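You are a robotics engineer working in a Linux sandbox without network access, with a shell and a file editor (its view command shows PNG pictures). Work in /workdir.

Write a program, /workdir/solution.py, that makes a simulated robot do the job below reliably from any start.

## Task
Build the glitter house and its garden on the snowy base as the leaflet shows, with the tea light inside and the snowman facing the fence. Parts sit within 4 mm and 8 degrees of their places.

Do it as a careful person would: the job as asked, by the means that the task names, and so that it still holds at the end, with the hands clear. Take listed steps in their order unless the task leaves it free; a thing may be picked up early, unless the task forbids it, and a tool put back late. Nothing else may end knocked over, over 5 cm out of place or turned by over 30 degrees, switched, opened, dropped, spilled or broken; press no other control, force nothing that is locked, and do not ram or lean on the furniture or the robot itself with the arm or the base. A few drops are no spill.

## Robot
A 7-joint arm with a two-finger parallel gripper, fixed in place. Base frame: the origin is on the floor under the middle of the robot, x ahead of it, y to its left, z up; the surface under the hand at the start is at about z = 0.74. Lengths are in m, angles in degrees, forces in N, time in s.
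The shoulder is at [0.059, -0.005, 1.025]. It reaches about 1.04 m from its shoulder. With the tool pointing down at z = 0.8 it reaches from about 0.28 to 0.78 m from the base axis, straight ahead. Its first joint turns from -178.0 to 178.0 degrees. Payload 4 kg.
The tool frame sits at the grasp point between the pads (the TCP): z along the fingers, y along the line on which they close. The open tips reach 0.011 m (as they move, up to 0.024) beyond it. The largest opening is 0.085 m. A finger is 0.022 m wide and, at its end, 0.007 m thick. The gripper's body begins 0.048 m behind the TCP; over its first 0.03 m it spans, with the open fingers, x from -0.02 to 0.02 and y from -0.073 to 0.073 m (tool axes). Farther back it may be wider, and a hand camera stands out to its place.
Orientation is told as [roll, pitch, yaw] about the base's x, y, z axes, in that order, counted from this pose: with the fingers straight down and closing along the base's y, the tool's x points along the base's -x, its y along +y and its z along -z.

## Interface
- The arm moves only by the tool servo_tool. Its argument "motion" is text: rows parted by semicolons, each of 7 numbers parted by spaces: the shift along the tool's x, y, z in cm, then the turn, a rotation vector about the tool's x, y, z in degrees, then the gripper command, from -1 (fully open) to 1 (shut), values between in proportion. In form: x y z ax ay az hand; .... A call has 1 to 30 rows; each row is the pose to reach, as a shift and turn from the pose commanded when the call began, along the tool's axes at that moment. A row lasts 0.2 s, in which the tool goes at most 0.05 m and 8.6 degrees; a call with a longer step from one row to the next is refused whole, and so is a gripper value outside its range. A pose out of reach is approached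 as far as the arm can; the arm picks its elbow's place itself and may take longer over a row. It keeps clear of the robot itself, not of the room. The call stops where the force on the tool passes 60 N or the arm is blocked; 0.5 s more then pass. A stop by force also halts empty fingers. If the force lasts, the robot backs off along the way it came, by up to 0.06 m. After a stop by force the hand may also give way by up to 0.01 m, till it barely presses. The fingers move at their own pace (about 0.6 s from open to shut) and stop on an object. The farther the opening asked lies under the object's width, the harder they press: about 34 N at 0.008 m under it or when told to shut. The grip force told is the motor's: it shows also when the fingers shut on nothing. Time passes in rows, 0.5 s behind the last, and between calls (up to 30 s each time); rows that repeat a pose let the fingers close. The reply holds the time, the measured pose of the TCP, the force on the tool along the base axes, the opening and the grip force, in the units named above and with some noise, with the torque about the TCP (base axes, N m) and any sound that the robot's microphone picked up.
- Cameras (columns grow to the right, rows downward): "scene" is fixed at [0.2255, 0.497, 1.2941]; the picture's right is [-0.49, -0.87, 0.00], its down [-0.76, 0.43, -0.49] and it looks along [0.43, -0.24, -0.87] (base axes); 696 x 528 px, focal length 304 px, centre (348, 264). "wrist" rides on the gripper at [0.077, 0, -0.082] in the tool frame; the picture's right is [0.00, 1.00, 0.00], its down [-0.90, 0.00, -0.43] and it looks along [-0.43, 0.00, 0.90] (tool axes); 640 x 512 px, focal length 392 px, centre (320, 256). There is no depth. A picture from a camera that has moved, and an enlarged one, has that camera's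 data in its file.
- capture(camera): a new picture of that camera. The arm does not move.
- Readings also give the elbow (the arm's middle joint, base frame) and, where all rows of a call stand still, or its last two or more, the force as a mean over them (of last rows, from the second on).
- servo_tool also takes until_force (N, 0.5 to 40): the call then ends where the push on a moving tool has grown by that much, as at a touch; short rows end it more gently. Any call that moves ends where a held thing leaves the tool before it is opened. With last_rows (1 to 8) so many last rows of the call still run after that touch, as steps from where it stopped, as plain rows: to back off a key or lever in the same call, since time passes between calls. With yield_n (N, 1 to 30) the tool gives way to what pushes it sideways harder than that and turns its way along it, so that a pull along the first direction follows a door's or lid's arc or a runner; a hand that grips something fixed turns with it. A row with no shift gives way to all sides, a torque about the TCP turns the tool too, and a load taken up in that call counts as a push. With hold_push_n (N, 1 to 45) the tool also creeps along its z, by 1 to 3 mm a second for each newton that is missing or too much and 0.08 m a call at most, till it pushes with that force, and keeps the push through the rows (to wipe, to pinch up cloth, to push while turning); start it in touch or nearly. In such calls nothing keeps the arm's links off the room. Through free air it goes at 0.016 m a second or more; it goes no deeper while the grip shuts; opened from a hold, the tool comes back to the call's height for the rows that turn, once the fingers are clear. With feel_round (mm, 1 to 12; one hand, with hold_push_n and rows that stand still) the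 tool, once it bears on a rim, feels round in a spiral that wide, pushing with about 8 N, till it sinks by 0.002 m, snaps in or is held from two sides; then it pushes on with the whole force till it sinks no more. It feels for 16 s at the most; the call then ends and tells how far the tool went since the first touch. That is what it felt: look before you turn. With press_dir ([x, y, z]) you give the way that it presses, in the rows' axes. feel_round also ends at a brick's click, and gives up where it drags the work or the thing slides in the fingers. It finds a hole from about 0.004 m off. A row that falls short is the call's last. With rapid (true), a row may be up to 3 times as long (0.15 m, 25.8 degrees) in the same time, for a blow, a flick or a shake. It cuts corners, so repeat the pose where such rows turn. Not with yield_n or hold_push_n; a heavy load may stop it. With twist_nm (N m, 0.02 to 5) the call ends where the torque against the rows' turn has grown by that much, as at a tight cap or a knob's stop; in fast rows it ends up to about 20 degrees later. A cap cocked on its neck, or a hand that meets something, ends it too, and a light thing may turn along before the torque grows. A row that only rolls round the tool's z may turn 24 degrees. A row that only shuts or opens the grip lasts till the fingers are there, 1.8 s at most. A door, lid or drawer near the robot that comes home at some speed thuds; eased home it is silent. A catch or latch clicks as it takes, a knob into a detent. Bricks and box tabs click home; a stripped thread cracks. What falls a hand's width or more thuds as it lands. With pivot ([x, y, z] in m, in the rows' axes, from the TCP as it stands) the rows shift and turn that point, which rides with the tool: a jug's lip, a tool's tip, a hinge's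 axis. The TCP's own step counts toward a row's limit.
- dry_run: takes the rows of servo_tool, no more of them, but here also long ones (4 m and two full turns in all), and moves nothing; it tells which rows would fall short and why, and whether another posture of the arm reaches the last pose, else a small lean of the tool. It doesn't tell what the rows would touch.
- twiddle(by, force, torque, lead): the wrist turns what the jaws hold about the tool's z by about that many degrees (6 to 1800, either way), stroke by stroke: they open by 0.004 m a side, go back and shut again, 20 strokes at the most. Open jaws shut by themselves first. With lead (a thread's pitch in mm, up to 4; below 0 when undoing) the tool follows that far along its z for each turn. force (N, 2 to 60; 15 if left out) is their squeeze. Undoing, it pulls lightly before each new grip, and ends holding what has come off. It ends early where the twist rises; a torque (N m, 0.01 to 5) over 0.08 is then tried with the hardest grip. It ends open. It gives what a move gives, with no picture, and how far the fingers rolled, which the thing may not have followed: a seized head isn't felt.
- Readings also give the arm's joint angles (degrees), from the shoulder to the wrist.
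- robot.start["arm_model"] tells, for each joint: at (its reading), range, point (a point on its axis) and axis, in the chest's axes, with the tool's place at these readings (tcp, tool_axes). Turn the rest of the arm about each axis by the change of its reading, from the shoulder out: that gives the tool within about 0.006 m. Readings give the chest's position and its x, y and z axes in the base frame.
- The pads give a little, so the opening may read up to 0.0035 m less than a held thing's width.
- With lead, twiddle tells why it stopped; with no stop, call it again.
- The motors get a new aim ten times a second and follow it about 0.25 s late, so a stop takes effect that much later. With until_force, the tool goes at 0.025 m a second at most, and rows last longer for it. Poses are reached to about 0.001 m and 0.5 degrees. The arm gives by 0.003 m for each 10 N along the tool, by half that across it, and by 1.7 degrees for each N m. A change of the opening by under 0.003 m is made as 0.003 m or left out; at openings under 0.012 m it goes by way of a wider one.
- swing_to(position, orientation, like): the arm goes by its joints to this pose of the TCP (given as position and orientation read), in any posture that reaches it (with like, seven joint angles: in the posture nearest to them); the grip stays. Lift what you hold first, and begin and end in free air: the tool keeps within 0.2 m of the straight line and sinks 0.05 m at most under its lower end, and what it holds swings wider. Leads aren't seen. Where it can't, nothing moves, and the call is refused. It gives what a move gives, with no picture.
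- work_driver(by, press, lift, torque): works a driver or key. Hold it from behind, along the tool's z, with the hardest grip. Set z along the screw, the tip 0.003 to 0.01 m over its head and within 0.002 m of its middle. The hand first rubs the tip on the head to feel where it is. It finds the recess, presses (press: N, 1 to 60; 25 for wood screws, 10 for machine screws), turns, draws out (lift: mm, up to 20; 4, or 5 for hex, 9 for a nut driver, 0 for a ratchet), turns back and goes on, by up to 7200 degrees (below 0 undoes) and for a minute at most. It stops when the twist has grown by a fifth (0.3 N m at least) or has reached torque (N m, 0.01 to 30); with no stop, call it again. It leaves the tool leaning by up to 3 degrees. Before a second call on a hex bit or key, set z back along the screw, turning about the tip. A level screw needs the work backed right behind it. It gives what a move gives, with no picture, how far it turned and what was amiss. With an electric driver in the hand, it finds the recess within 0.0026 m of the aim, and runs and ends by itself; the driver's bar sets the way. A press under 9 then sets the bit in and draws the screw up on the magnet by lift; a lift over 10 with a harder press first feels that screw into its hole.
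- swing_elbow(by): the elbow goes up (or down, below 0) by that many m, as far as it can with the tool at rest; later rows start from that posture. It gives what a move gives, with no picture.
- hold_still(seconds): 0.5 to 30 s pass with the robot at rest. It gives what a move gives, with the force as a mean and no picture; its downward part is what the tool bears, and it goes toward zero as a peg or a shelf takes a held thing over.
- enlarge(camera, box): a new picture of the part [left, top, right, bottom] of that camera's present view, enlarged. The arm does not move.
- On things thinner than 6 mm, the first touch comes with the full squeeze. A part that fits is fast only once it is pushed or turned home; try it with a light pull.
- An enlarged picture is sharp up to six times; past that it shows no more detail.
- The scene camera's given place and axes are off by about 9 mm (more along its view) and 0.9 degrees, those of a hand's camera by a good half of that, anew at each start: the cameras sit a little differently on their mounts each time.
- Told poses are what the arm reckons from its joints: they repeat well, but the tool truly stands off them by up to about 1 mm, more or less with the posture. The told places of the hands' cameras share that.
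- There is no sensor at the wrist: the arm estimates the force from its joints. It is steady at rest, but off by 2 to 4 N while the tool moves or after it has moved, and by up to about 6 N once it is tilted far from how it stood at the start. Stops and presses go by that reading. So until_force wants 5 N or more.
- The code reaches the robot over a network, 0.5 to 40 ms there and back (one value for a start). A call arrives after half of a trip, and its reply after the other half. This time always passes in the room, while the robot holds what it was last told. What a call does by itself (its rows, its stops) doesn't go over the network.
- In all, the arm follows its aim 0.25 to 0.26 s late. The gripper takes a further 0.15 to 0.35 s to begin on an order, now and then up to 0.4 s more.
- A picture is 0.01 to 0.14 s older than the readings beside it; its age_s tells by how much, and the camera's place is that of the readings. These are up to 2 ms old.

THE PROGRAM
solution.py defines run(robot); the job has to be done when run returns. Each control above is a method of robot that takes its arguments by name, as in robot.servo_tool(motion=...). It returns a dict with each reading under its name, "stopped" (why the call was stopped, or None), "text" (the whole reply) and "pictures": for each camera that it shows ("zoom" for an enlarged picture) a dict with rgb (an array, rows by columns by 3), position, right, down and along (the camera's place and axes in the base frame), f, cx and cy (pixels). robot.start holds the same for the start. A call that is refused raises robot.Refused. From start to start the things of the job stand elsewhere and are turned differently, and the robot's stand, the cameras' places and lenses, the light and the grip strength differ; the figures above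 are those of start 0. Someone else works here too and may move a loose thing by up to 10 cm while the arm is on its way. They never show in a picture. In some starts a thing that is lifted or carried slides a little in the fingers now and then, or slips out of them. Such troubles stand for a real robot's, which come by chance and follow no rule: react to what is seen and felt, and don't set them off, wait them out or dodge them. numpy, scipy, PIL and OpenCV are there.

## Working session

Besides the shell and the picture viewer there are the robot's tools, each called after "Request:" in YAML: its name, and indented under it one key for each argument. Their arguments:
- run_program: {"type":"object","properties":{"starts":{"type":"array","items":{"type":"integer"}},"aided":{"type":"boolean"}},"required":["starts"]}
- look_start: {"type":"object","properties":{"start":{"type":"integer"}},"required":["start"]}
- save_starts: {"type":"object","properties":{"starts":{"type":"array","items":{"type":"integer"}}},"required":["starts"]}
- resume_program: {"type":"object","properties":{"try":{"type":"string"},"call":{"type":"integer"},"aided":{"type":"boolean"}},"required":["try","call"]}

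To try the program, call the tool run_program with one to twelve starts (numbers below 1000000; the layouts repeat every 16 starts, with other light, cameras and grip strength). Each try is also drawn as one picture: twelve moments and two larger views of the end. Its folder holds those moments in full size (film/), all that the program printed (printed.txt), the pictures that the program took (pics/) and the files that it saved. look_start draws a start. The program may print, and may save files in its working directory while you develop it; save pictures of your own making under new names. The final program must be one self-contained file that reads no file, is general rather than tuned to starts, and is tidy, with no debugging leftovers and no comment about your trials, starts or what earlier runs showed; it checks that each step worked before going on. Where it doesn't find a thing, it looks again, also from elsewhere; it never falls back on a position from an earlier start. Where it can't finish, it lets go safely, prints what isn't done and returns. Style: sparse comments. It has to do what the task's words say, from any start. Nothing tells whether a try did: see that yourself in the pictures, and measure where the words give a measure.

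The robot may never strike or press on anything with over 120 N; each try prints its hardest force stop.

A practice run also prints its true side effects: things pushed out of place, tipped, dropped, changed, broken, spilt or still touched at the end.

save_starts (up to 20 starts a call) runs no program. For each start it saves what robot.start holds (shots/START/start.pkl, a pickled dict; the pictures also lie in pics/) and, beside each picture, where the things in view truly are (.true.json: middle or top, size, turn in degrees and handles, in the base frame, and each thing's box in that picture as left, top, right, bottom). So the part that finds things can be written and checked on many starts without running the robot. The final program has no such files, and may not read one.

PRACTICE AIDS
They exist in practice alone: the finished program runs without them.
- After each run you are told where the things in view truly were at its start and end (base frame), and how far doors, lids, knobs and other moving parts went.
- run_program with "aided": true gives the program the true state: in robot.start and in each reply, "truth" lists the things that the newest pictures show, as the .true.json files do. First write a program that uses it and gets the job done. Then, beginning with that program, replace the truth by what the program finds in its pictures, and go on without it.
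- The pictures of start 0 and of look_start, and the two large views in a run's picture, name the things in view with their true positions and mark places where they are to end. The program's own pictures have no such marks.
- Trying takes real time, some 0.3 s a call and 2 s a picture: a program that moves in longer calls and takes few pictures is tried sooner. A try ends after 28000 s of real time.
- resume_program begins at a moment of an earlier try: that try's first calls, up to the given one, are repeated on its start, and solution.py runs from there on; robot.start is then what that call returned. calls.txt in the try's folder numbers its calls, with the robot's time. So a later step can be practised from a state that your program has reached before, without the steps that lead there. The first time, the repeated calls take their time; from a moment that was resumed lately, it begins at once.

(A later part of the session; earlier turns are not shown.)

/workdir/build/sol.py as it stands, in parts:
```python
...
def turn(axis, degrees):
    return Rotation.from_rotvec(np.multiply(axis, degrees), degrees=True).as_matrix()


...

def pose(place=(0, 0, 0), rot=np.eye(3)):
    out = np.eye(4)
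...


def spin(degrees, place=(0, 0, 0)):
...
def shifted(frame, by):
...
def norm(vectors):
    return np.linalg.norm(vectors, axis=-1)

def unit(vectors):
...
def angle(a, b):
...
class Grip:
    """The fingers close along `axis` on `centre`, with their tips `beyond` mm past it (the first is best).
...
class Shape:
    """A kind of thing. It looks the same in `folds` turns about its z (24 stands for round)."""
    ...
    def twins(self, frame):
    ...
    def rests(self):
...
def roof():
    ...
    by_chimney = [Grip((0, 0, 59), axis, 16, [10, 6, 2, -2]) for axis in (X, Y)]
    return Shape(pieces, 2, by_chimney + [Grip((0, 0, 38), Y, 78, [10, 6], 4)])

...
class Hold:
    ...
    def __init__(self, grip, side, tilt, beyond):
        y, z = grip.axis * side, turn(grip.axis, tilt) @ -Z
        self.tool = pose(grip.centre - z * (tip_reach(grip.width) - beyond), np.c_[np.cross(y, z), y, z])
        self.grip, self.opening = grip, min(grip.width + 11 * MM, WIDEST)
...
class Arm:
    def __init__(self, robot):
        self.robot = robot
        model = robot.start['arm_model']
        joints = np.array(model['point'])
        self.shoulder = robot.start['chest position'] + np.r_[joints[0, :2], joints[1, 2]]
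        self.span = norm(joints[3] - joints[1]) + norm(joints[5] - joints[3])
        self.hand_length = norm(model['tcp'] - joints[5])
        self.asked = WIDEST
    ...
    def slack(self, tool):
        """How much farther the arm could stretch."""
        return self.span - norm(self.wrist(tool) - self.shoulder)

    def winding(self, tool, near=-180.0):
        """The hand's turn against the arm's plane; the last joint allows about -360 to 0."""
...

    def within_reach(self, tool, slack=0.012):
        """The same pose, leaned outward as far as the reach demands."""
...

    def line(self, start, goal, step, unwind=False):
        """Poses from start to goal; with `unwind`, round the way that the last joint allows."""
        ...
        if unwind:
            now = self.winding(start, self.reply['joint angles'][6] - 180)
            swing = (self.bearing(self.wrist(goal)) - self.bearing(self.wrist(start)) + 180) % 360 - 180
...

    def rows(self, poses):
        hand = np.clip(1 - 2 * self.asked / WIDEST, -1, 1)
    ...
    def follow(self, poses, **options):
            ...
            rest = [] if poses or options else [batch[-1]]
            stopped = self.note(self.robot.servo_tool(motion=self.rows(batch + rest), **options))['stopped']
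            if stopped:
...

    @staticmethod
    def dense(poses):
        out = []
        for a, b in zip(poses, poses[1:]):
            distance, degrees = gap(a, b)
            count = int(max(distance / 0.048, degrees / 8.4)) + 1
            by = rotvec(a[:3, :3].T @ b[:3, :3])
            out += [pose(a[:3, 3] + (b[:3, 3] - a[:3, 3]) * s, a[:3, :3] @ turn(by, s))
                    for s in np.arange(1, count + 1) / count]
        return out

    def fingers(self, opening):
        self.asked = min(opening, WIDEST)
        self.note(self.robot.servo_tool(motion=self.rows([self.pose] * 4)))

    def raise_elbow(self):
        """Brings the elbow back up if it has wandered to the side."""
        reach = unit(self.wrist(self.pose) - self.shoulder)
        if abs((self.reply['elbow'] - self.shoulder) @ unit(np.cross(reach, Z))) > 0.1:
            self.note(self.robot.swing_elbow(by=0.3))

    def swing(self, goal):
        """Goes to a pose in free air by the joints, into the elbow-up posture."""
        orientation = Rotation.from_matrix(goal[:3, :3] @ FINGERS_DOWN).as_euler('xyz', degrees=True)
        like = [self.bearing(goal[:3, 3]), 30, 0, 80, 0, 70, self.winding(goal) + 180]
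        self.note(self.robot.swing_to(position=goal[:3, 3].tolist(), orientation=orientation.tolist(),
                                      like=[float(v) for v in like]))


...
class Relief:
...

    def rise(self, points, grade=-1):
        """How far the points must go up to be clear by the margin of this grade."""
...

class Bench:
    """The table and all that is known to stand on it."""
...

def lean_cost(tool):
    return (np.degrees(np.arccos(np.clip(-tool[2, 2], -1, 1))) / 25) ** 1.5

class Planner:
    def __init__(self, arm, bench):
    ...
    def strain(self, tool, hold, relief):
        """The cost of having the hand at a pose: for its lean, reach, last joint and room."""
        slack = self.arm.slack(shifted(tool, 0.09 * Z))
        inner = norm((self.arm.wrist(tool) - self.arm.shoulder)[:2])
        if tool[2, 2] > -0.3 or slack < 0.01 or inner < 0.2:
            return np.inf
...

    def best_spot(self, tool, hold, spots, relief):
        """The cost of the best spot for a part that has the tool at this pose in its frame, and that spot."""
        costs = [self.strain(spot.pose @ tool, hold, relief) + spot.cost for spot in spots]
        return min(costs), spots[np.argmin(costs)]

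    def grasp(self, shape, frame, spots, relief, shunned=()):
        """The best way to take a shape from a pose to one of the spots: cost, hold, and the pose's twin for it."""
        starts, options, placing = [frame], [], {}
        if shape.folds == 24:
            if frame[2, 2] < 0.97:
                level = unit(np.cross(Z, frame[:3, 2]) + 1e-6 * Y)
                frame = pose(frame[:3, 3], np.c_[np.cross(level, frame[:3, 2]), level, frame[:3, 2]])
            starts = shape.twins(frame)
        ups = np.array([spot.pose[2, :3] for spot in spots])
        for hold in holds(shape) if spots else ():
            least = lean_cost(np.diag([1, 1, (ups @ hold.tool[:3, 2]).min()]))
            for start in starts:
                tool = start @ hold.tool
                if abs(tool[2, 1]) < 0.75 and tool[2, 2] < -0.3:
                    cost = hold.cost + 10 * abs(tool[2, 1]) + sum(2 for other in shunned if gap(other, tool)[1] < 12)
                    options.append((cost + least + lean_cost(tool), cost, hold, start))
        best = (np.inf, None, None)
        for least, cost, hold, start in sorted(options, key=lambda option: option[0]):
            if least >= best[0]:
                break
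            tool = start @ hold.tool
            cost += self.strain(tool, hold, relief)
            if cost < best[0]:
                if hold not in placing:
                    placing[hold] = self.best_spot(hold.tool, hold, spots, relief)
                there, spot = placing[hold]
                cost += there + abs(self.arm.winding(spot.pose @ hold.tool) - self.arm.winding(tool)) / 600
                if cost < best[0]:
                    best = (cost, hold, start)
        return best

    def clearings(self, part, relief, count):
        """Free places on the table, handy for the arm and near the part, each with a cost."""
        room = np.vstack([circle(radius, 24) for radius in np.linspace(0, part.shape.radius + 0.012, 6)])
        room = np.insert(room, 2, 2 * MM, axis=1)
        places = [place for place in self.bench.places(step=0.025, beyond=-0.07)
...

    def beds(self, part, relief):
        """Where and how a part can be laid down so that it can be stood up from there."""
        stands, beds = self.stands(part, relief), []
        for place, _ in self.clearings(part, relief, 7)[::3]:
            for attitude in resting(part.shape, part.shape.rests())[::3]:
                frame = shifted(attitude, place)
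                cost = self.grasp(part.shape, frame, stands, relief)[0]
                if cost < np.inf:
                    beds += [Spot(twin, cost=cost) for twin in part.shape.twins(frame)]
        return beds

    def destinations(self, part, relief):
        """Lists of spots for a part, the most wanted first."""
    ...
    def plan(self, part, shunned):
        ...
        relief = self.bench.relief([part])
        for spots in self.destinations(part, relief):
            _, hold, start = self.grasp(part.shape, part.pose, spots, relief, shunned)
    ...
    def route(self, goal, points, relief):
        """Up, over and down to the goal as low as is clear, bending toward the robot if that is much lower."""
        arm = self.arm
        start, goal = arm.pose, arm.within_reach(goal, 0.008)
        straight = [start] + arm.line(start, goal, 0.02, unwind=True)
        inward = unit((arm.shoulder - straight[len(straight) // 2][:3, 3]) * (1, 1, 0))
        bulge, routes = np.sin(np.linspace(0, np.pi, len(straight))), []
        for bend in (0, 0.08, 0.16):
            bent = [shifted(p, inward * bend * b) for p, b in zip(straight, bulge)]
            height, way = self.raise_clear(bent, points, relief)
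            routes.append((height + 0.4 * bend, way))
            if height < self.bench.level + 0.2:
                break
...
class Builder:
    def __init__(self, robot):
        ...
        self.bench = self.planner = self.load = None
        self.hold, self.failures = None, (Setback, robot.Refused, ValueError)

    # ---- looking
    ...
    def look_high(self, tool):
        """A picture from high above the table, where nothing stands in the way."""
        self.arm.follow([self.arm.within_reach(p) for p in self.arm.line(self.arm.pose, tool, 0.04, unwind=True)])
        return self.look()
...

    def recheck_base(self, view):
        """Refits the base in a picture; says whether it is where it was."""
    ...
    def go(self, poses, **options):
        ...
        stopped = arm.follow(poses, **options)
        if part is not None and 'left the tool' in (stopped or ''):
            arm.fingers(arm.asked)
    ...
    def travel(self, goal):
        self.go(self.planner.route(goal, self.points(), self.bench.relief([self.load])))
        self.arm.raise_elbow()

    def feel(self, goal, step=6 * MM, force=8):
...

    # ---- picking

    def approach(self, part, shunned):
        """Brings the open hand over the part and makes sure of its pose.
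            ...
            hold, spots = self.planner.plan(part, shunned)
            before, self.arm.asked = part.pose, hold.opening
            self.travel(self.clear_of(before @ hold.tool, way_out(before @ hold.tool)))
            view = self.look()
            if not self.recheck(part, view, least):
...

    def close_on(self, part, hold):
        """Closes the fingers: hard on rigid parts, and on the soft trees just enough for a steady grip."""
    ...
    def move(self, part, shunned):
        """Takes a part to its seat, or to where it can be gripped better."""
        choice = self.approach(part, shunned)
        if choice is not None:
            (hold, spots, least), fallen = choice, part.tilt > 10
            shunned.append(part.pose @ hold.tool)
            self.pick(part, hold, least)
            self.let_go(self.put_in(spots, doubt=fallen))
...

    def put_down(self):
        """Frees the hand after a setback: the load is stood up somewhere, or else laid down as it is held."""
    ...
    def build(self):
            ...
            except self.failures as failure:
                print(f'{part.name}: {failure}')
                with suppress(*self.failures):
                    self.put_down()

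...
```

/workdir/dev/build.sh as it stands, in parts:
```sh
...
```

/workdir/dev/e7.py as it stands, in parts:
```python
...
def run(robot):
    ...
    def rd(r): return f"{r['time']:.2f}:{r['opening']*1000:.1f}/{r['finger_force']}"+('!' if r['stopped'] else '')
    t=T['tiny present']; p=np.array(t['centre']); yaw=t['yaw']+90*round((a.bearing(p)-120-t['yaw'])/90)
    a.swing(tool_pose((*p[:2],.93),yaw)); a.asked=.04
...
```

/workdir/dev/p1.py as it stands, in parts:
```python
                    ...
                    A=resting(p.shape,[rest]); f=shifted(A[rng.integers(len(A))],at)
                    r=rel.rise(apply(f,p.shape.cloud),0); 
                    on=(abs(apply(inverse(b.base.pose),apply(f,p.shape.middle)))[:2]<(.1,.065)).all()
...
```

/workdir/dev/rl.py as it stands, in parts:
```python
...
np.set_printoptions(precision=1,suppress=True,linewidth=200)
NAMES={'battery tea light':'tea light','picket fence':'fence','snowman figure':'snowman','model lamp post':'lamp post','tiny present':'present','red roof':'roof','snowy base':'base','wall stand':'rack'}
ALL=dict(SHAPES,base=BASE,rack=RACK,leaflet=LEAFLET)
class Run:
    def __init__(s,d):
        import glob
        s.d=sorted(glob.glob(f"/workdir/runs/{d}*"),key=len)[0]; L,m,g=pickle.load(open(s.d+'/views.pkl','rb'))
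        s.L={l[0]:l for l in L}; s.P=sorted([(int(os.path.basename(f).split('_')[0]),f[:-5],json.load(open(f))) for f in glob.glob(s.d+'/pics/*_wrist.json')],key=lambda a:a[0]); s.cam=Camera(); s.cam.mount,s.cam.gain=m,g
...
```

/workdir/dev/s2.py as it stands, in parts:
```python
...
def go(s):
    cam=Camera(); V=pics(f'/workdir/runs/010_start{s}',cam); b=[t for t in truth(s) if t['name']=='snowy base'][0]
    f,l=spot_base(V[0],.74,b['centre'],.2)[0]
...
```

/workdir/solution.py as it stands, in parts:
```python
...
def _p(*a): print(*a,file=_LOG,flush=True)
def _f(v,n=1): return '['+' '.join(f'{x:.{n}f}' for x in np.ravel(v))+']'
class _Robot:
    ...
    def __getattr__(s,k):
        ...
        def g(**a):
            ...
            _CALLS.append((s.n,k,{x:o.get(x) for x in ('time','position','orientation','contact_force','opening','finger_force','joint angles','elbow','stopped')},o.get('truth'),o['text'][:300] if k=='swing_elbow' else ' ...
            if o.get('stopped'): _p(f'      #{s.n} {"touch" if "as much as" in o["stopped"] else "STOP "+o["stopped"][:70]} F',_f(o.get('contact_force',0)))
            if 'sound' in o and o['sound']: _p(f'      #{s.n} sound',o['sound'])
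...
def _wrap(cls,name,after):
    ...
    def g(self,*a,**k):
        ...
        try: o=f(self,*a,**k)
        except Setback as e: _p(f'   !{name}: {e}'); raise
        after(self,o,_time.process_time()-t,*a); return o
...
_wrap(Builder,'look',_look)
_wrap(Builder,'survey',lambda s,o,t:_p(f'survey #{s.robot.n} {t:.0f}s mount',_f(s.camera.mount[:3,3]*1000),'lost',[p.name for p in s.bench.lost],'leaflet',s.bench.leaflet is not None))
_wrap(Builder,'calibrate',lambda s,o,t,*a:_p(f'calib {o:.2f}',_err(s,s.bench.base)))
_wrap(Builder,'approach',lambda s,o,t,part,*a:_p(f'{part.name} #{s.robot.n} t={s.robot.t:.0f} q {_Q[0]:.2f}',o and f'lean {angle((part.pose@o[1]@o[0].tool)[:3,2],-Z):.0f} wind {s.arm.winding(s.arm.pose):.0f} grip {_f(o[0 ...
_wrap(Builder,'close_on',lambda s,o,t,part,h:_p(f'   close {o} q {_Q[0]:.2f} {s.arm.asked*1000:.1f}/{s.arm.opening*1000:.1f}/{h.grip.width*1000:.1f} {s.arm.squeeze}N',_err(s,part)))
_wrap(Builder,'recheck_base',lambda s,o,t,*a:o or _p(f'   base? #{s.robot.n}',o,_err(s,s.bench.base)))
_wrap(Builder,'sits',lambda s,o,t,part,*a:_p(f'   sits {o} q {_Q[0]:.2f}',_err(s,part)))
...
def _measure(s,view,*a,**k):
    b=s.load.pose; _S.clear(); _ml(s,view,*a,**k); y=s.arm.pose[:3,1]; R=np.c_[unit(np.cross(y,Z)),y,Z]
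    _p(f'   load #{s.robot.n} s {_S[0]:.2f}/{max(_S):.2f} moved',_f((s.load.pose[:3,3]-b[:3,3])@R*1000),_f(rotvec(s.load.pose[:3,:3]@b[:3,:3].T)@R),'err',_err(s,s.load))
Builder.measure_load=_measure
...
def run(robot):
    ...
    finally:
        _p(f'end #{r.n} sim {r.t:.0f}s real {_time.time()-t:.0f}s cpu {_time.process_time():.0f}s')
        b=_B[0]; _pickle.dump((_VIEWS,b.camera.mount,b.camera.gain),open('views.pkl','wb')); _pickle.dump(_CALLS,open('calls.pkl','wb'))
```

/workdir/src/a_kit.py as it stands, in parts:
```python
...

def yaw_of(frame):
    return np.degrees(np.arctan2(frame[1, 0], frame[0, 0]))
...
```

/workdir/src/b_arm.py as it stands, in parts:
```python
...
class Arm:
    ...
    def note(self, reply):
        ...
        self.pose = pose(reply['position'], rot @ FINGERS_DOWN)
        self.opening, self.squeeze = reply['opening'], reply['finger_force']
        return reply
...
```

```bash
cd /workdir; cat > dev/ed.py <<'E'
class F:
    def __init__(s,n): import glob; s.p=glob.glob(f'/workdir/src/{n}_*.py')[0]; s.s=open(s.p).read()
    def rep(s,a,b):
        assert s.s.count(a)==1,(s.s.count(a),a)
        s.s=s.s.replace(a,b); open(s.p,'w').write(s.s); return s
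    def between(s,a,b,new):
        i=s.s.index(a); j=s.s.index(b,i) if b else len(s.s); s.s=s.s[:i]+new+s.s[j:]; open(s.p,'w').write(s.s); return s
E
cd dev; python3 - <<'E'
from ed import F
F('a').rep("    return Rotation.from_rotvec(np.multiply(axis, degrees), degrees=True).as_matrix()","    return cv2.Rodrigues(np.radians(np.multiply(axis, degrees), dtype=float))[0]"
).rep("def pose(place=(0, 0, 0), rot=np.eye(3)):","def pose(place=(0, 0, 0), rot=np.eye(3)):"
).rep("    return np.linalg.norm(vectors, axis=-1)","    return np.sqrt(np.square(vectors).sum(-1))"
).rep("    return Shape(pieces, 2, by_chimney + [Grip((0, 0, 38), Y, 78, [10, 6], 4)])",
"""    by_slope = [Grip((32 * s, y, 11.7), unit(s * X + Z), 2.5, [5], 4) for s in (-1, 1) for y in (-28, 0, 28)]
    return Shape(pieces, 2, by_chimney + by_slope + [Grip((0, 0, 38), Y, 78, [10, 6], 4)])""")
F('b').rep("        y, z = grip.axis * side, turn(grip.axis, tilt) @ -Z\n","        y, z = grip.axis * side, turn(grip.axis, tilt) @ unit(grip.axis * grip.axis[2] - Z)\n")
F('e').between("    def rise(self","class Bench:",'''    def rises(self, points):
        """How far the points must go up to be clear by each of the margins, the widest first."""
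        cells = self.cells(points) @ (self.SIZE, 1)
        return ((heights.take(cells) - points[:, 2]).max() + self.corner[2] for heights in self.maps[::-1])

    def rise(self, points):
        return next(self.rises(points))

    def crowding(self, points):
        """A cost that grows as the points come nearer to things."""
        return next((cost for cost, rise in zip((0, 0.4, 1.5, 5), self.rises(points)) if rise <= 0), np.inf)


''')
F('f').between("    def best_spot(","    def clearings(",'''    def best_spot(self, tool, hold, spots, relief):
        """The cost of the best spot for a part that has the tool at this pose in its frame, and that spot."""
        tools, best = np.array([spot.pose for spot in spots]).reshape(-1, 4, 4) @ tool, (np.inf, None)
        least = lean_cost(tools) + [spot.cost for spot in spots]
        for k in np.argsort(least):
            if least[k] >= best[0] or tools[k, 2, 2] > STEEPEST and np.isinf(least[k]):
                break
            cost = self.strain(tools[k], hold, relief) + spots[k].cost
            if cost < best[0]:
                best = (cost, spots[k])
        return best

    def grasp(self, shape, frame, spots, relief, shunned=(), placing=None):
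        """The best way to take a shape from a pose to one of the spots: cost, hold, and the pose's twin for it."""
        starts, placing = [frame], {} if placing is None else placing
        if shape.folds == 24 and frame[2, 2] < 0.97:
            level = unit(np.cross(Z, frame[:3, 2]) + 1e-6 * Y)
            frame = pose(frame[:3, 3], np.c_[np.cross(level, frame[:3, 2]), level, frame[:3, 2]])
            starts = [frame @ spin(yaw) for yaw in range(-30, 31, 15)]
        elif shape.folds == 24:
            starts = shape.twins(frame)[:12]
        ways = holds(shape)
        tools = np.array(starts)[:, None] @ np.array([hold.tool for hold in ways])
        costs = [hold.cost for hold in ways] + np.where(abs(tools[..., 2, 1]) < 0.75, 10 * abs(tools[..., 2, 1]), np.inf)
        for other in shunned:
            costs += 2 * ((tools[..., :3, :3] * other[:3, :3]).sum((-1, -2)) > 2.95)
        ends = np.array([spot.pose for spot in spots])[:, None] @ np.array([hold.tool for hold in ways])
        least = costs + lean_cost(tools) + lean_cost(ends).min(0)
        best = (np.inf, None, None)
        for j, k in zip(*np.unravel_index(np.argsort(least, None), least.shape)):
            if least[j, k] >= best[0]:
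                break
            hold, cost = ways[k], costs[j, k] + self.strain(tools[j, k], ways[k], relief)
            if cost < best[0]:
                if hold not in placing:
                    placing[hold] = self.best_spot(hold.tool, hold, spots, relief)
                there, spot = placing[hold]
                if spot is not None:
                    winding = self.arm.winding(spot.pose @ hold.tool) - self.arm.winding(tools[j, k])
                    best = min(best, (cost + there + abs(winding) / 600, hold, starts[j]), key=lambda way: way[0])
        return best

''').rep("            if least[k] >= best[0] or tools[k, 2, 2] > STEEPEST and np.isinf(least[k]):","            if least[k] >= best[0]:"
).between("def lean_cost","class Planner",'''def lean_cost(tools):
    lean = np.degrees(np.arccos(np.clip(-tools[..., 2, 2], -1, 1)))
    return np.where(lean < 73, (lean / 25) ** 1.5, np.inf)


''').rep("        if tool[2, 2] > -0.3 or slack < 0.01 or inner < 0.2:","        if slack < 0.01 or inner < 0.2:"
).between("    def beds(","    def destinations",'''    def beds(self, part, relief):
        """Where and how a part can be laid down so that it can be stood up from there."""
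        stands, placing, beds = self.stands(part, relief), {}, []
        for place, _ in self.clearings(part, relief, 7)[::3] if stands else ():
            for attitude in resting(part.shape, part.shape.rests())[::3]:
                frame = shifted(attitude, place)
                cost = self.grasp(part.shape, frame, stands, relief, placing=placing)[0]
                if cost < np.inf:
                    beds += [Spot(twin, cost=cost) for twin in part.shape.twins(frame)]
        return beds

''').rep("        for spots in self.destinations(part, relief):","        for spots in filter(None, self.destinations(part, relief)):")
E
cd ..; cat src/*.py > build/sol.py; cd dev; sed -i 's/r=rel.rise(apply(f,p.shape.cloud),0); /r=list(rel.rises(apply(f,p.shape.cloud)))[-1]/' p1.py; timeout 560 python3 p1.py 012_start24 8 4
```

```text
tea light 432 14s 89: B(40,50)(0,0) B(30,60)(0,0) T(30,60)(0,0) B(40,50)(0,0) | 135: B(25,21)(40,50)(0,0) B(25,21)(40,50)(0,0) B(25,21)(40,50)(0,0) B(25,21)(40,50)(0,0)
window gable 436 2s 89: TX B(30,60) BX B(50,40)
low wall 1012 4s 89: BX B(70,20)(10,10) T(10,10)(50,40)(0,0) B(10,10)(50,40)(0,0)
low wall 1012 1s 89: B(50,40)(10,10) B(10,10)(40,50)(0,0) TX TX
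door gable 260 3s 93: B(33,60)(0,0) B(43,50)(0,0) B(53,40)(0,0) BX | 93: B(43,50)(0,0) BX BX B(13,13)(33,60)(0,0)
roof 576 27s 117: T(17,17)(57,60)(0,0) T(17,17)(57,60)(0,0) B(47,70)(0,0) T(47,70)(0,0) | 125: B(25,30)(30,60)(0,0) T(25,30)(30,60)(0,0) T(5,50)(30,60)(0,0) T(35,20)(50,40)(0,0) | 125: T(35,20)(30,60)(0,0) T(35,20)(30,60)(0,0) T(45,10)(50,40)(0,0) B(25,30)(40,50)(0,0) | 89: T(20,70)(0,0) T(30,60)(0,0) T(20,70)(0,0) B(40,50)(0,0) | 144: T(35,50)(20,70)(0,0) T(42,20)(50,40)(0,0) T(44,10)(50,40)(0,0) T(47,10)(50,40)(0,0) | 179: T(69,30)(30,60)(0,0) B(57,50)(30,60)(0,0) T(62,40)(30,60)(0,0) T(62,40)(30,60)(0,0)
blue tree 38 2s 103: T(13,15)(53,50)(0,0) T(33,70)(0,0) T(53,50)(0,0) B(13,15)(53,50)(0,0)
gold tree 38 2s 102: T(42,60)(0,0) TX B(62,40)(0,0) B(12,14)(62,40)(0,0)
green tree 38 2s 101: T(31,70)(0,0) TX T(51,50)(0,0) T(18,13)(41,60)(0,0)
present 1152 14s 89: T(30,60)(0,0) T(20,70)(0,0) T(20,70)(0,0) B(0,0)(20,70)(0,0) | 178: T(40,50)(40,50)(0,0) T(40,50)(20,70)(0,0) T(40,50)(20,70)(0,0) T(40,50)(40,50)(0,0)
snowman 2478 98s 97: T(28,70)(0,0) T(38,60)(0,0) T(7,7)(38,60)(0,0) T(38,60)(0,0) | 97: T(38,60)(0,0) T(28,70)(0,0) T(38,60)(0,0) T(38,60)(0,0) | 97: T(28,70)(0,0) T(38,60)(0,0) T(38,60)(0,0) T(28,70)(0,0) | 97: B(28,70)(0,0) T(28,70)(0,0) T(28,70)(0,0) T(22,22)(38,60)(0,0) | 84: T(24,60)(0,0) B(24,60)(0,0) T(24,60)(0,0) T(34,50)(0,0) | 179: B(69,20)(20,70)(0,0) B(49,32)(38,60)(0,0) T(69,20)(20,70)(0,0) T(29,52)(38,60)(0,0) | 89: T(24,70)(0,0) T(20,70)(0,0) T(20,70)(0,0) T(20,70)(0,0) | 97: B(22,22)(38,60)(0,0) T(38,60)(0,0) T(38,60)(0,0) T(28,70)(0,0) | 97: T(38,60)(0,0) T(38,60)(0,0) T(38,60)(0,0) T(28,70)(0,0)
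lamp post 298 3s 89: T(20,70)(0,0) T(30,30)(20,70)(0,0) T(20,70)(0,0) T(20,70)(0,0)
fence 950 2s 89: T(0,0)(59,30) T(0,0)(59,30) TX T(59,30)
fence 950 1s 89: TX B(59,30) TX B(59,30)
```

```bash
cd /workdir/dev; python3 - <<'E'
from ed import F
F('b').rep("""        self.span = norm(joints[3] - joints[1]) + norm(joints[5] - joints[3])
""","""        self.upper_arm, self.forearm = norm(joints[3] - joints[1]), norm(joints[5] - joints[3])
""").rep("return self.span - norm(","return self.upper_arm + self.forearm - norm("
).between("    def winding(","    def within_reach",'''    def posture(self, tool):
        """With the elbow up: the forearm's roll, the wrist's bend and the hand's winding (-360 to 0 is allowed)."""
        reach = self.wrist(tool) - self.shoulder
        across, length = unit(np.array([-reach[1], reach[0], 0])), norm(reach)
        cosine = (self.forearm ** 2 + length ** 2 - self.upper_arm ** 2) / (2 * self.forearm * length)
        forearm = turn(across, np.degrees(np.arccos(np.clip(cosine, -1, 1)))) @ reach
        hinge = np.cross(forearm, tool[:3, 2])
        winding = np.degrees(np.arctan2(-hinge @ tool[:3, 0], hinge @ tool[:3, 1]))
        return angle(hinge, across), angle(forearm, tool[:3, 2]), winding % 360 - 360

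    def winding(self, tool):
        return self.posture(tool)[2]

''').between("    def line(","    def rows(",'''    @staticmethod
    def line(start, goal, step, extra_turn=0):
        """Evenly spaced poses from start to goal."""
        (lean0, yaw0), (lean1, yaw1) = lean_and_yaw(start), lean_and_yaw(goal)
        shift, by = goal[:3, 3] - start[:3, 3], (yaw1 - yaw0 + 180) % 360 - 180 + extra_turn
        count = int(max(norm(shift) / step, (abs(by) + norm(lean1 - lean0)) / 7.5)) + 1
        return [pose(start[:3, 3] + shift * s,
                     turn(lean0 + (lean1 - lean0) * s, 1) @ turn(Z, yaw0 + by * s) @ FINGERS_DOWN)
                for s in np.arange(1, count + 1) / count]

    def line_to(self, goal, step):
        """A line from here that turns the hand round the way that the last joint allows."""
        def overwound(line):
            windings = np.unwrap([self.reply['joint angles'][6] - 180, *map(self.winding, line)], period=360)
            return max(abs(windings[-1] + 180) - 188, 0), len(line)

        return min((self.line(self.pose, goal, step, extra) for extra in (0, -360, 360)), key=overwound)

''').between("    def raise_elbow","    def swing(",'''    def raise_elbow(self):
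        """Brings the elbow back up if it has wandered to the side."""
        reach = unit(self.wrist(self.pose) - self.shoulder)
        if abs((self.reply['elbow'] - self.shoulder) @ unit(np.cross(reach, Z))) > 0.1:
            self.note(self.robot.swing_elbow(by=0.3))

    @property
    def twisted(self):
        """Whether the wrist has turned over."""
        joints = self.reply['joint angles']
        return abs(joints[4]) > 120 or joints[5] < 0

''')
F('f').between("        slack = self.arm.slack(","    def best_spot",'''        arm = self.arm
        slack, inner = arm.slack(shifted(tool, 0.09 * Z)), norm((arm.wrist(tool) - arm.shoulder)[:2])
        roll, bend, winding = arm.posture(tool)
        if slack < 0.01 or inner < 0.22 or roll > 100 or not 18 < bend < 112:
            return np.inf
        cost = lean_cost(tool) + max(0.03 - slack, 0) * 40 + max(0.3 - inner, 0) * 20
        cost += max(abs(winding + 180) - 155, 0) / 40 + max(roll - 60, 0) / 30 + max(35 - bend, bend - 100, 0) / 10
        return cost + relief.crowding(hold.room(tool))

''').rep("arm.line(start, goal, 0.02, unwind=True)","arm.line_to(goal, 0.02)")
F('g').rep("self.arm.line(self.arm.pose, tool, 0.04, unwind=True)","self.arm.line_to(tool, 0.04)")
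E
cd ..; cat src/*.py > build/sol.py; cd dev; python3 - <<'E'
from p1 import *
st=pickle.load(open('/workdir/shots/3/start.pkl','rb')); arm=Arm(types.SimpleNamespace(start=st)); print(st['arm_model']['range'],arm.upper_arm,arm.forearm,arm.hand_length)
for run in ('3','30'):
  C=pickle.load(open(f'/workdir/runs/012_start{run}/calls.pkl','rb')); k=0
  for n,kind,r,T,txt in C:
    if kind=='swing_elbow': print('  elbow',n,txt[:110].replace('\n',' '),r['joint angles']) if run=='3' and k<99 else 0
    if r['position'] and kind=='servo_tool':
        arm.note(r); lean=angle(arm.pose[:3,2],-Z)
        if (lean>25 and n%14==0) or n%150==0: print(n,round(lean),np.array(arm.posture(arm.pose))+(0,0,180),np.array(r['joint angles']))
E
```

```text
[[-175.0, 175.0], [-126.0, 126.0], [-175.0, 175.0], [2.0, 145.0], [-175.0, 175.0], [-117.0, 117.0], [-175.0, 175.0]] 0.4207700084369132 0.31443337927134896 0.30950016155084636
  elbow 50 time: 100.2 position: [0.35, 0.287, 0.7764] orientation: [0.2, 0.3, 14.8] contact_force: [0.8, 0.0, 0.8] torqu [31.0, 39.2, -19.0, 112.8, 22.5, 31.6, 129.4]
150 0 [ 0.1 73.   6.2] [ 47.   51.7  15.7  55.9 -12.7  73.9  13.3]
  elbow 259 time: 382.6 position: [0.5784, 0.0033, 0.8532] orientation: [0.0, 0.1, 105.1] contact_force: [-0.8, -0.5, -0.3 [10.7, 39.8, 17.3, 87.9, -13.4, 54.3, -64.3]
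300 0 [ 0.4 72.4 85.9] [ 27.2  61.8 -26.8  47.7  23.9  74.7  74.8]
378 30 [22.6 48.7 46.9] [  5.8  75.2 -25.2  34.7   7.7  47.5  36. ]
450 0 [ 0.2 60.2 88.4] [ 34.1  52.6 -30.5  70.7  26.4  63.8  71. ]
  elbow 484 time: 737.8 position: [0.2744, 0.3961, 0.7959] orientation: [0.0, 0.3, -39.2] contact_force: [-0.1, -1.4, 0.8] [51.7, 39.3, -14.2, 104.3, 14.2, 38.1, 66.8]
42 39 [131.6  24.7  10.5] [ 96.2  45.1  51.8 127.5  39.7 -20.3  92.2]
150 8 [ 0.  37.5 -7.7] [ 63.8  38.7  18.   96.8 -18.3  39.1   8. ]
350 28 [ 1.2 99.1  0.2] [ 49.1  65.9  12.5  43.6 -10.7  99.7   5.2]
364 37 [  1.4 117.2  -0.6] [ 45.2  77.    0.8  23.   -2.  117.3  -0.3]
378 39 [  1.6 119.1  -0.6] [ 45.1  78.5   0.7  21.3  -2.1 119.4  -0.3]
420 50 [177.5  54.3 179.5] [ 27.1  49.5 -27.1 138.7 -16.1 -57.7  23.8]
434 50 [177.7  56.5 179.2] [ 27.4  50.3 -26.5 139.4 -15.  -59.7  22.8]
448 51 [177.3  57.8 178.4] [ 28.1  50.9 -26.3 139.9 -15.1 -61.   21.7]
450 51 [177.2  58.8 178.7] [ 28.1  51.2 -26.1 140.2 -14.7 -62.   21.7]
490 59 [ 38.4 109.8  41.5] [ 94.8  78.3  17.   37.8  24.7 106.6  47.1]
504 59 [ 38.2 109.9  40.7] [ 98.   80.5  30.3  37.1  13.3 105.3  50.9]
518 58 [ 37.6 107.4  39.8] [ 98.2  79.   29.6  40.1  13.5 102.5  50.4]
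532 56 [ 37.  105.6  39. ] [ 98.3  77.7  28.9  42.1  13.6 100.8  49.7]
546 56 [ 36.7 105.3  39.5] [ 98.   77.1  28.1  42.1  14.  100.5  49.9]
560 56 [ 36.8 108.9  41.3] [ 97.9  72.8  27.7  42.5  15.7 104.2  51.5]
600 25 [ 1.1 95.  -1.1] [42.1 63.7 -8.8 46.9  5.7 95.2 -4.7]
602 28 [ 0.9 98.7 -1.5] [42.7 65.7 -8.5 43.9  5.7 98.8 -4.8]
616 37 [  1.3 117.3  -1.8] [ 45.   76.8  -1.5  23.1   0.1 117.4  -2.1]
900 0 [ 0.6 41.5 95.3] [ 28.7  40.4   7.   98.4  -6.1  41.7 101.3]
952 30 [  28.2   75.9 -121.7] [  34.2   66.7   20.    51.9    9.9   73.  -112.6]
966 28 [143.5  16.3 163. ] [ 16.1  32.2  -7.  134.3  25.7 -14.2  -5.2]
1050 2 [  1.1  41.7 -39.7] [ 42.   35.6 -14.1 101.   13.4  42.6 -50.4]
1200 1 [  1.4  43.8 -37.1] [ 63.9  36.4  21.  100.3 -18.8  45.8 -21.4]
```

```bash
cd /workdir/dev; python3 - <<'E'
from p1 import *
st=pickle.load(open('/workdir/shots/3/start.pkl','rb')); arm=Arm(types.SimpleNamespace(start=st))
C=pickle.load(open(f'/workdir/runs/012_start30/calls.pkl','rb'))
for n,kind,r,T,txt in C[37:48]:
    if r['position']: arm.note(r); print(n,kind,r['time'],arm.pose[:3,3]*1000,np.array(r['orientation']),np.array(r['joint angles']),r['stopped'])
E
sed -n 42,43p ../runs/012_start30/calls.txt | cut -c1-300
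```

```text
38 servo_tool 80.8 [399.5 402.5 934.8] [-0.3  9.9 18.6] [ 31.9  44.9 -31.6  67.2  16.   81.2 137.9] None
40 servo_tool 85.3 [411.  425.9 935.3] [ -0.2  10.2 -71.1] [ 38.2  35.6 -12.   79.4  -2.4  60.8  62.2] None
42 servo_tool 92.2 [396.9 398.8 830.8] [  9.2 -38.4  16.3] [ 96.2  45.1  51.8 127.5  39.7 -20.3  92.2] None
43 servo_tool 93.7 [395.2 397.7 819. ] [  0.1 -43.1  29.9] [102.3  53.9  59.5 130.6  35.2 -29.4 100.1] None
44 swing_elbow 96.8 [395.5 397.7 819.1] [  0.1 -43.2  29.9] [ 79.6  40.5  23.7 129.9 -20.4 -25.8 165.2] None
46 servo_tool 100.5 [391.2 398.1 935. ] [-0.1  9.6 19.1] [ 52.3  39.5   9.3  71.  -10.1  78.8 157.1] None
48 servo_tool 106.4 [401.8 422.1 936.1] [ -0.1  10.3 -70.8] [ 63.3  35.3  29.8  82.7 -29.3  65.2  82.8] None
42 92.2 s servo_tool
43 93.7 s servo_tool
```

```bash
cd /workdir/dev; python3 - <<'E'
from ed import F
F('b').between("        hinge = np.cross(forearm, tool[:3, 2])","    def winding(",'''        hinge = np.cross(forearm, tool[:3, 2])
        sign = 1 if hinge @ across > 0 else -1
        winding = np.degrees(np.arctan2(-sign * hinge @ tool[:3, 0], sign * hinge @ tool[:3, 1]))
        return angle(sign * hinge, across), sign * angle(forearm, tool[:3, 2]), winding % 360 - 360

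''').between("    def line_to(","    def rows(",'''    def line_to(self, goal, step):
        """A line from here that turns the hand round the way that the last joint allows."""
        swing = wrap(self.bearing(self.wrist(goal)) - self.bearing(self.wrist(self.pose)))
        by = wrap(lean_and_yaw(goal)[1] - lean_and_yaw(self.pose)[1]) - swing
        by += wrap(self.winding(goal) - self.winding(self.pose) - by)
        extra = min((0, -360, 360), key=lambda extra: max(abs(self.reply['joint angles'][6] + by + extra), 188))
        return self.line(self.pose, goal, step, extra)

''').rep("(yaw1 - yaw0 + 180) % 360 - 180 + extra_turn","wrap(yaw1 - yaw0) + extra_turn"
).rep("        return abs(joints[4]) > 120 or joints[5] < 0\n","        return abs(joints[4]) > 110\n")
F('a').rep("def yaw_of(","def wrap(degrees):\n    return (degrees + 180) % 360 - 180\n\n\ndef yaw_of(")
F('f').rep("roll > 100 or not 18 < bend < 112:","roll > 80 or not 18 < abs(bend) < 112:"
).rep("max(35 - bend, bend - 100, 0) / 10\n        return cost + relief","max(35 - bend, bend - 100, 0) / 20\n        return cost + relief")
F('g').rep('''        self.go(self.planner.route(goal, self.points(), self.bench.relief([self.load])))
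        self.arm.raise_elbow()
''','''        arm = self.arm
        way = self.planner.route(goal, self.points(), self.bench.relief([self.load]))
        self.go(way)
        arm.raise_elbow()
        if gap(arm.pose, way[-1])[0] > 8 * MM or gap(arm.pose, way[-1])[1] > 8:
            raise Setback('the arm fell short of a pose')
''').rep('''            before, self.arm.asked = part.pose, hold.opening
''','''            before, self.arm.asked = part.pose, hold.opening
            self.tried = before @ hold.tool
''').rep('''        choice = self.approach(part, shunned)
        if choice is not None:
            (hold, spots, least), fallen = choice, part.tilt > 10
            shunned.append(part.pose @ hold.tool)
''','''        self.untwist()
        choice = self.approach(part, shunned)
        if choice is not None:
            (hold, spots, least), fallen = choice, part.tilt > 10
''').rep('''                print(f'{part.name}: {failure}')
''','''                print(f'{part.name}: {failure}')
                shunned[part].append(self.tried)
''').rep("        self.hold, self.failures = None, (Setback, robot.Refused, ValueError)\n","        self.hold, self.tried = None, np.eye(4)\n        self.failures = (Setback, robot.Refused, ValueError)\n"
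).rep('''    # ---- picking
''','''    def untwist(self):
        """Brings the arm back to its usual posture, high over the table."""
        arm = self.arm
        if arm.twisted:
            self.withdraw()
            self.go([arm.within_reach(p) for p in arm.line(arm.pose, shifted(arm.pose, 0.2 * Z), 0.02)])
            bearing = arm.bearing(arm.pose[:3, 3])
            arm.swing(tool_pose(arm.shoulder + turn(Z, bearing) @ X * 0.4, bearing - 120))

    # ---- picking
''')
E
cat > hook.py <<'E'


# ======== development overlay (not part of the final program)
import time as _time, pickle as _pickle, traceback as _tb
_NAMES={'battery tea light':'tea light','picket fence':'fence','snowman figure':'snowman','model lamp post':'lamp post','tiny present':'present','red roof':'roof','snowy base':'base','wall stand':'rack'}
_LOG=open('dev.txt','w'); _VIEWS=[]; _CALLS=[]; _B=[]; _FINDS=[]
_DROP={'names':(),'seed':0,'at':None,'done':set(),'span':(0.5,11),'go_on':False}
def _p(*a): print(*a,file=_LOG,flush=True)
def _f(v,n=1): return '['+' '.join(f'{x:.{n}f}' for x in np.ravel(v))+']'
class _Robot:
    def __init__(s,r): s.r=r; s.start=r.start; s.Refused=r.Refused; s.n=0; s.truth=r.start.get('truth',[]); s.t=0
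    def call(s,k,**a):
        s.n+=1; o=getattr(s.r,k)(**a); s.truth=o.get('truth',s.truth); s.t=o.get('time',s.t)
        _CALLS.append((s.n,k,{x:o.get(x) for x in ('time','position','orientation','contact_force','opening','finger_force','joint angles','elbow','stopped')},o.get('truth'),o['text'][:300] if k=='swing_elbow' else ''))
        if o.get('stopped'): _p(f'      #{s.n} {"touch" if "as much as" in o["stopped"] else "STOP "+o["stopped"][:70]} F',_f(o.get('contact_force',0)))
        return o
    def __getattr__(s,k):
        def g(**a):
            b=_B[0]
            if k=='servo_tool' and b.load is not None and _DROP['at'] is not None:
                rows=[r.split() for r in a['motion'].split(';')]; j=int(_DROP['at']/.2); _DROP['at']-=.2*len(rows)
                if j<len(rows):
                    _DROP['at']=None; _DROP['done'].add(b.load); h=rows[0][6]; rows=rows[:j+3]
                    for r in rows[j:]: r[6]='%.3f'%max(float(h)-2*.014/.085,-1)
                    s.call(k,motion='; '.join(' '.join(r) for r in rows+rows[-1:]*2))
                    o=s.call(k,motion='; '.join(['0 0 0 0 0 0 '+h]*4)); _p(f'   DROP #{s.n} at',_f(apply(inverse(b.bench.base.pose),np.array(o['position']))*1000,0)); return dict(o,stopped='left the tool')
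            return s.call(k,**a)
        return g
def _err(b,t):
    c=[u for u in b.robot.truth if _NAMES.get(u['name'],u['name'])==t.name]
    if not c or t.local is None: return '-'
    m=apply(t.pose,t.shape.middle*(0,0,1)); u=min(c,key=lambda u:norm(u['centre']-m))
    k=360/t.shape.folds
    return _f((m-u['centre'])*1000)+f" yaw {0 if k==15 or t.tilt>30 else (yaw_of(t.pose)-u['yaw']+k/2)%k-k/2:.1f} tilt {t.tilt:.1f}/{u.get('tilt')}"
def _wrap(cls,name,after):
    f=getattr(cls,name)
    def g(self,*a,**k):
        t=_time.process_time()
        try: o=f(self,*a,**k)
        except Setback as e: _p(f'   !{name}: {e}'); raise
        except Exception as e: _p('   !!',_tb.format_exc()[-400:]); raise
        after(self,o,_time.process_time()-t,*a); return o
    setattr(cls,name,g)
def _look(s,o,t): _VIEWS.append((s.robot.n,o.hand[0].pose,s.arm.opening,[(x.name,x.pose) for x in s.bench.things()] if s.bench else [],s.robot.truth,s.load and (s.load.name,s.load.local))); o.n=s.robot.n
_wrap(Builder,'look',_look)
_wrap(Builder,'survey',lambda s,o,t:_p(f'survey #{s.robot.n} {t:.0f}s mount',_f(s.camera.mount[:3,3]*1000),'lost',[p.name for p in s.bench.lost],'leaflet',s.bench.leaflet is not None,_err(s,s.bench.base)))
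_wrap(Builder,'approach',lambda s,o,t,part,*a:_p(f'{part.name} #{s.robot.n} t={s.robot.t:.0f} q {_Q[0]:.2f}',o and f'lean {angle((part.pose@o[0].tool)[:3,2],-Z):.0f} grip {_f(o[0].grip.centre*1000,0)} to {"seat" if o[1] is s.bench.seats[part] else "stand" if o[1][0].pose[2,2]>.9 else "bed"}',_err(s,part)))
def _closed(s,o,t,part,h):
    _p(f'   close {o} q {_Q[0]:.2f} {s.arm.asked*1000:.1f}/{s.arm.opening*1000:.1f}/{h.grip.width*1000:.1f} {s.arm.squeeze}N',_err(s,part))
    _DROP['at']=_DROP['rng'].uniform(*_DROP['span']) if part.name in _DROP['names'] and part not in _DROP['done'] else None
_wrap(Builder,'close_on',_closed)
_wrap(Builder,'recheck_base',lambda s,o,t,*a:o or _p(f'   base? #{s.robot.n}',_err(s,s.bench.base)))
_wrap(Builder,'check',lambda s,o,t,part,*a:_p(f'   sits {s.bench.seated(part)} q {_Q[0]:.2f}',_err(s,part)))
_wrap(Builder,'search',lambda s,o,t,part,*a:_p(f'   search #{s.robot.n} cpu {t:.0f} q {o:.2f} at',_f(apply(inverse(s.bench.base.pose),part.middle)*1000,0),_err(s,part)))
_wrap(Builder,'put_in',lambda s,o,t,*a:_p(f'   in #{s.robot.n} lean {angle(s.arm.pose[:3,2],-Z):.0f} off %.1f %.1f'%tuple(np.multiply(s.load.off(o.pose),(1000,1)))))
_wrap(Builder,'move',lambda *a:0); _wrap(Builder,'put_down',lambda *a:0); _wrap(Builder,'inspect',lambda s,*a:_p(f'inspected #{s.robot.n}'))
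_Q=[0]
_wrap(Bench,'match',lambda s,o,t,*a:_Q.__setitem__(0,o))
_wrap(Bench,'confirm',lambda s,o,t,th,*a:o or _p(f'   confirm fails {th.name} #{_B[0].robot.n} {_Q[0]:.2f}'))
_wrap(Bench,'amiss',lambda s,o,t,*a:o and _p('   amiss',[p.name for p in o]))
_wrap(Bench,'find',lambda s,o,t,part,views,places,*a:_B[0].robot.n>30 and (_FINDS.append((s.parts.index(part),[v.n for v in views],places.mean(0),len(places),o,part.pose if o else None)),_p(f'     find {part.name} #{views[-1].n} {t:.0f}s {o:.2f}',_err(_B[0],part) if o else '')))
_fit=fit; _S=[]
def fit(*a,**k): o=_fit(*a,**k); _S.append(o); return o
_ml=Builder.measure_load
def _measure(s,view,*a,**k):
    b=s.load.pose; _S.clear(); _ml(s,view,*a,**k); y=s.arm.pose[:3,1]; R=np.c_[unit(np.cross(y,Z)),y,Z]
    _p(f'   load #{s.robot.n} s {_S[0]:.2f}/{max(_S):.2f} moved',_f((s.load.pose[:3,3]-b[:3,3])@R*1000),_f(rotvec(s.load.pose[:3,:3]@b[:3,:3].T)@R),'err',_err(s,s.load))
Builder.measure_load=_measure
_undone=Builder.undone; _SKIP=[]; _build=Builder.build; _survey=Builder.survey
def _go_on(s):
    while True:
        try: return _build(s)
        except Setback as e:
            if not _DROP['go_on'] or s.bench is None or not s.undone(): raise
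            _p('GIVE UP',e); _SKIP.append(s.undone()[0]); Builder.survey=lambda s:0
            if s.bench.parts.index(_SKIP[-1])<5: _SKIP.append(s.bench.parts[5])
Builder.undone=lambda s:[p for p in _undone(s) if p not in _SKIP]
Builder.build=_go_on
_run=run
def run(robot):
    r=_Robot(robot); t=_time.time(); i=Builder.__init__; _DROP['rng']=np.random.default_rng(_DROP['seed']+int(abs(robot.start['position'][0])*1e4))
    def init(s,x): i(s,x); _B.append(s)
    Builder.__init__=init
    try: _run(r)
    finally:
        _p(f'end #{r.n} sim {r.t:.0f}s real {_time.time()-t:.0f}s cpu {_time.process_time():.0f}s')
        b=_B[0]; _pickle.dump((_VIEWS,b.camera.mount,b.camera.gain),open('views.pkl','wb')); _pickle.dump(_CALLS,open('calls.pkl','wb')); _pickle.dump(_FINDS,open('finds.pkl','wb'))
E
cat > drop_a.py <<'E'
_DROP.update(names=('tea light','roof','blue tree','gold tree','green tree','present','snowman','lamp post','fence'),go_on=True)
E
cat > drop_b.py <<'E'
_DROP.update(names=tuple(SHAPES),go_on=True)
E
cd ..; dev/build.sh dev/drop_b.py; cd dev; timeout 300 python3 p1.py 012_start3 3 1 | cut -c1-150; python3 s2.py 5 30
```

```text
tea light 432 4s 89: B(30,60)(0,0) | 135: T(25,21)(40,50)(0,0)
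window gable 436 2s 89: B(30,60)(0,0)
low wall 1012 2s 89: B(20,70)(0,0)
low wall 1012 0s 89: BX
door gable 260 2s 93: B(33,60)(0,0) | 93: BX
roof 576 15s 117: T(47,70)(0,0) | 125: T(5,50)(40,50)(0,0) | 125: B(5,50)(30,60)(0,0) | 89: B(0,0)(40,50)(0,0) | 144: B(35,50)(40,50)(0,0) | 179: T(45
blue tree 38 0s 103: T(33,70)(0,0)
gold tree 38 1s 102: T(12,14)(42,60)(0,0)
green tree 38 0s 101: T(41,60)(0,0)
present 1152 6s 89: TX | 178: T(39,50)(30,60)(0,0)
snowman 2478 27s 97: T(28,70)(0,0) | 97: T(28,70)(0,0) | 97: T(38,60)(0,0) | 97: T(28,70)(0,0) | 84: T(24,60)(0,0) | 179: B(39,50)(20,70)(0,0) | 89: T
lamp post 298 2s 89: T(10,12)(20,70)(0,0)
fence 950 1s 89: B(59,30)(0,0)
fence 950 1s 89: T(10,10)(59,30)(0,0)Traceback (most recent call last):
  File "/workdir/dev/s2.py", line 22, in <module>
    for s in sys.argv[1:]: go(int(s))
                           ~~^^^^^^^^
  File "/workdir/dev/s2.py", line 13, in go
    if not part.shape.panel: bench.find(part,V,places,fallen=False,least=.28); o.append(lap())
                             ~~~~~~~~~~^^^^^^^^^^^^^^^^^^^^^^^^^^^^^^^^^^^^^^
TypeError: Bench.find() got an unexpected keyword argument 'fallen'
```

```bash
cd /workdir/dev; sed -i 's/fallen=False,least=.28/least=.28,kinds=2/' s2.py; python3 s2.py 5 30 9
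```

```text
5 [3.0, 0.2, 3.4, 1.8, 0.5, 0.5, 0.9, 3.6, 0.4, 0.6, 1.0] 30585 [1, 1, 2, 1, 1, 1, 1, 1, 1, 1, 1, 1, 1, 1] True MB 258
30 [2.7, 0.2, 3.9, 2.4, 0.6, 0.7, 0.9, 4.0, 0.6, 0.7, 1.1] 35358 [1, 2, 2, 2, 1, 1, 2, 1, 2, 1, 2, 1, 1, 1] True MB 263
9 [2.8, 0.2, 3.8, 1.9, 0.5, 0.6, 1.2, 3.8, 0.4, 0.6, 0.9] 30717 [0, 1, 1, 1, 1, 1, 0, 1, 0, 1, 1, 0, 1, 1] True MB 263
```

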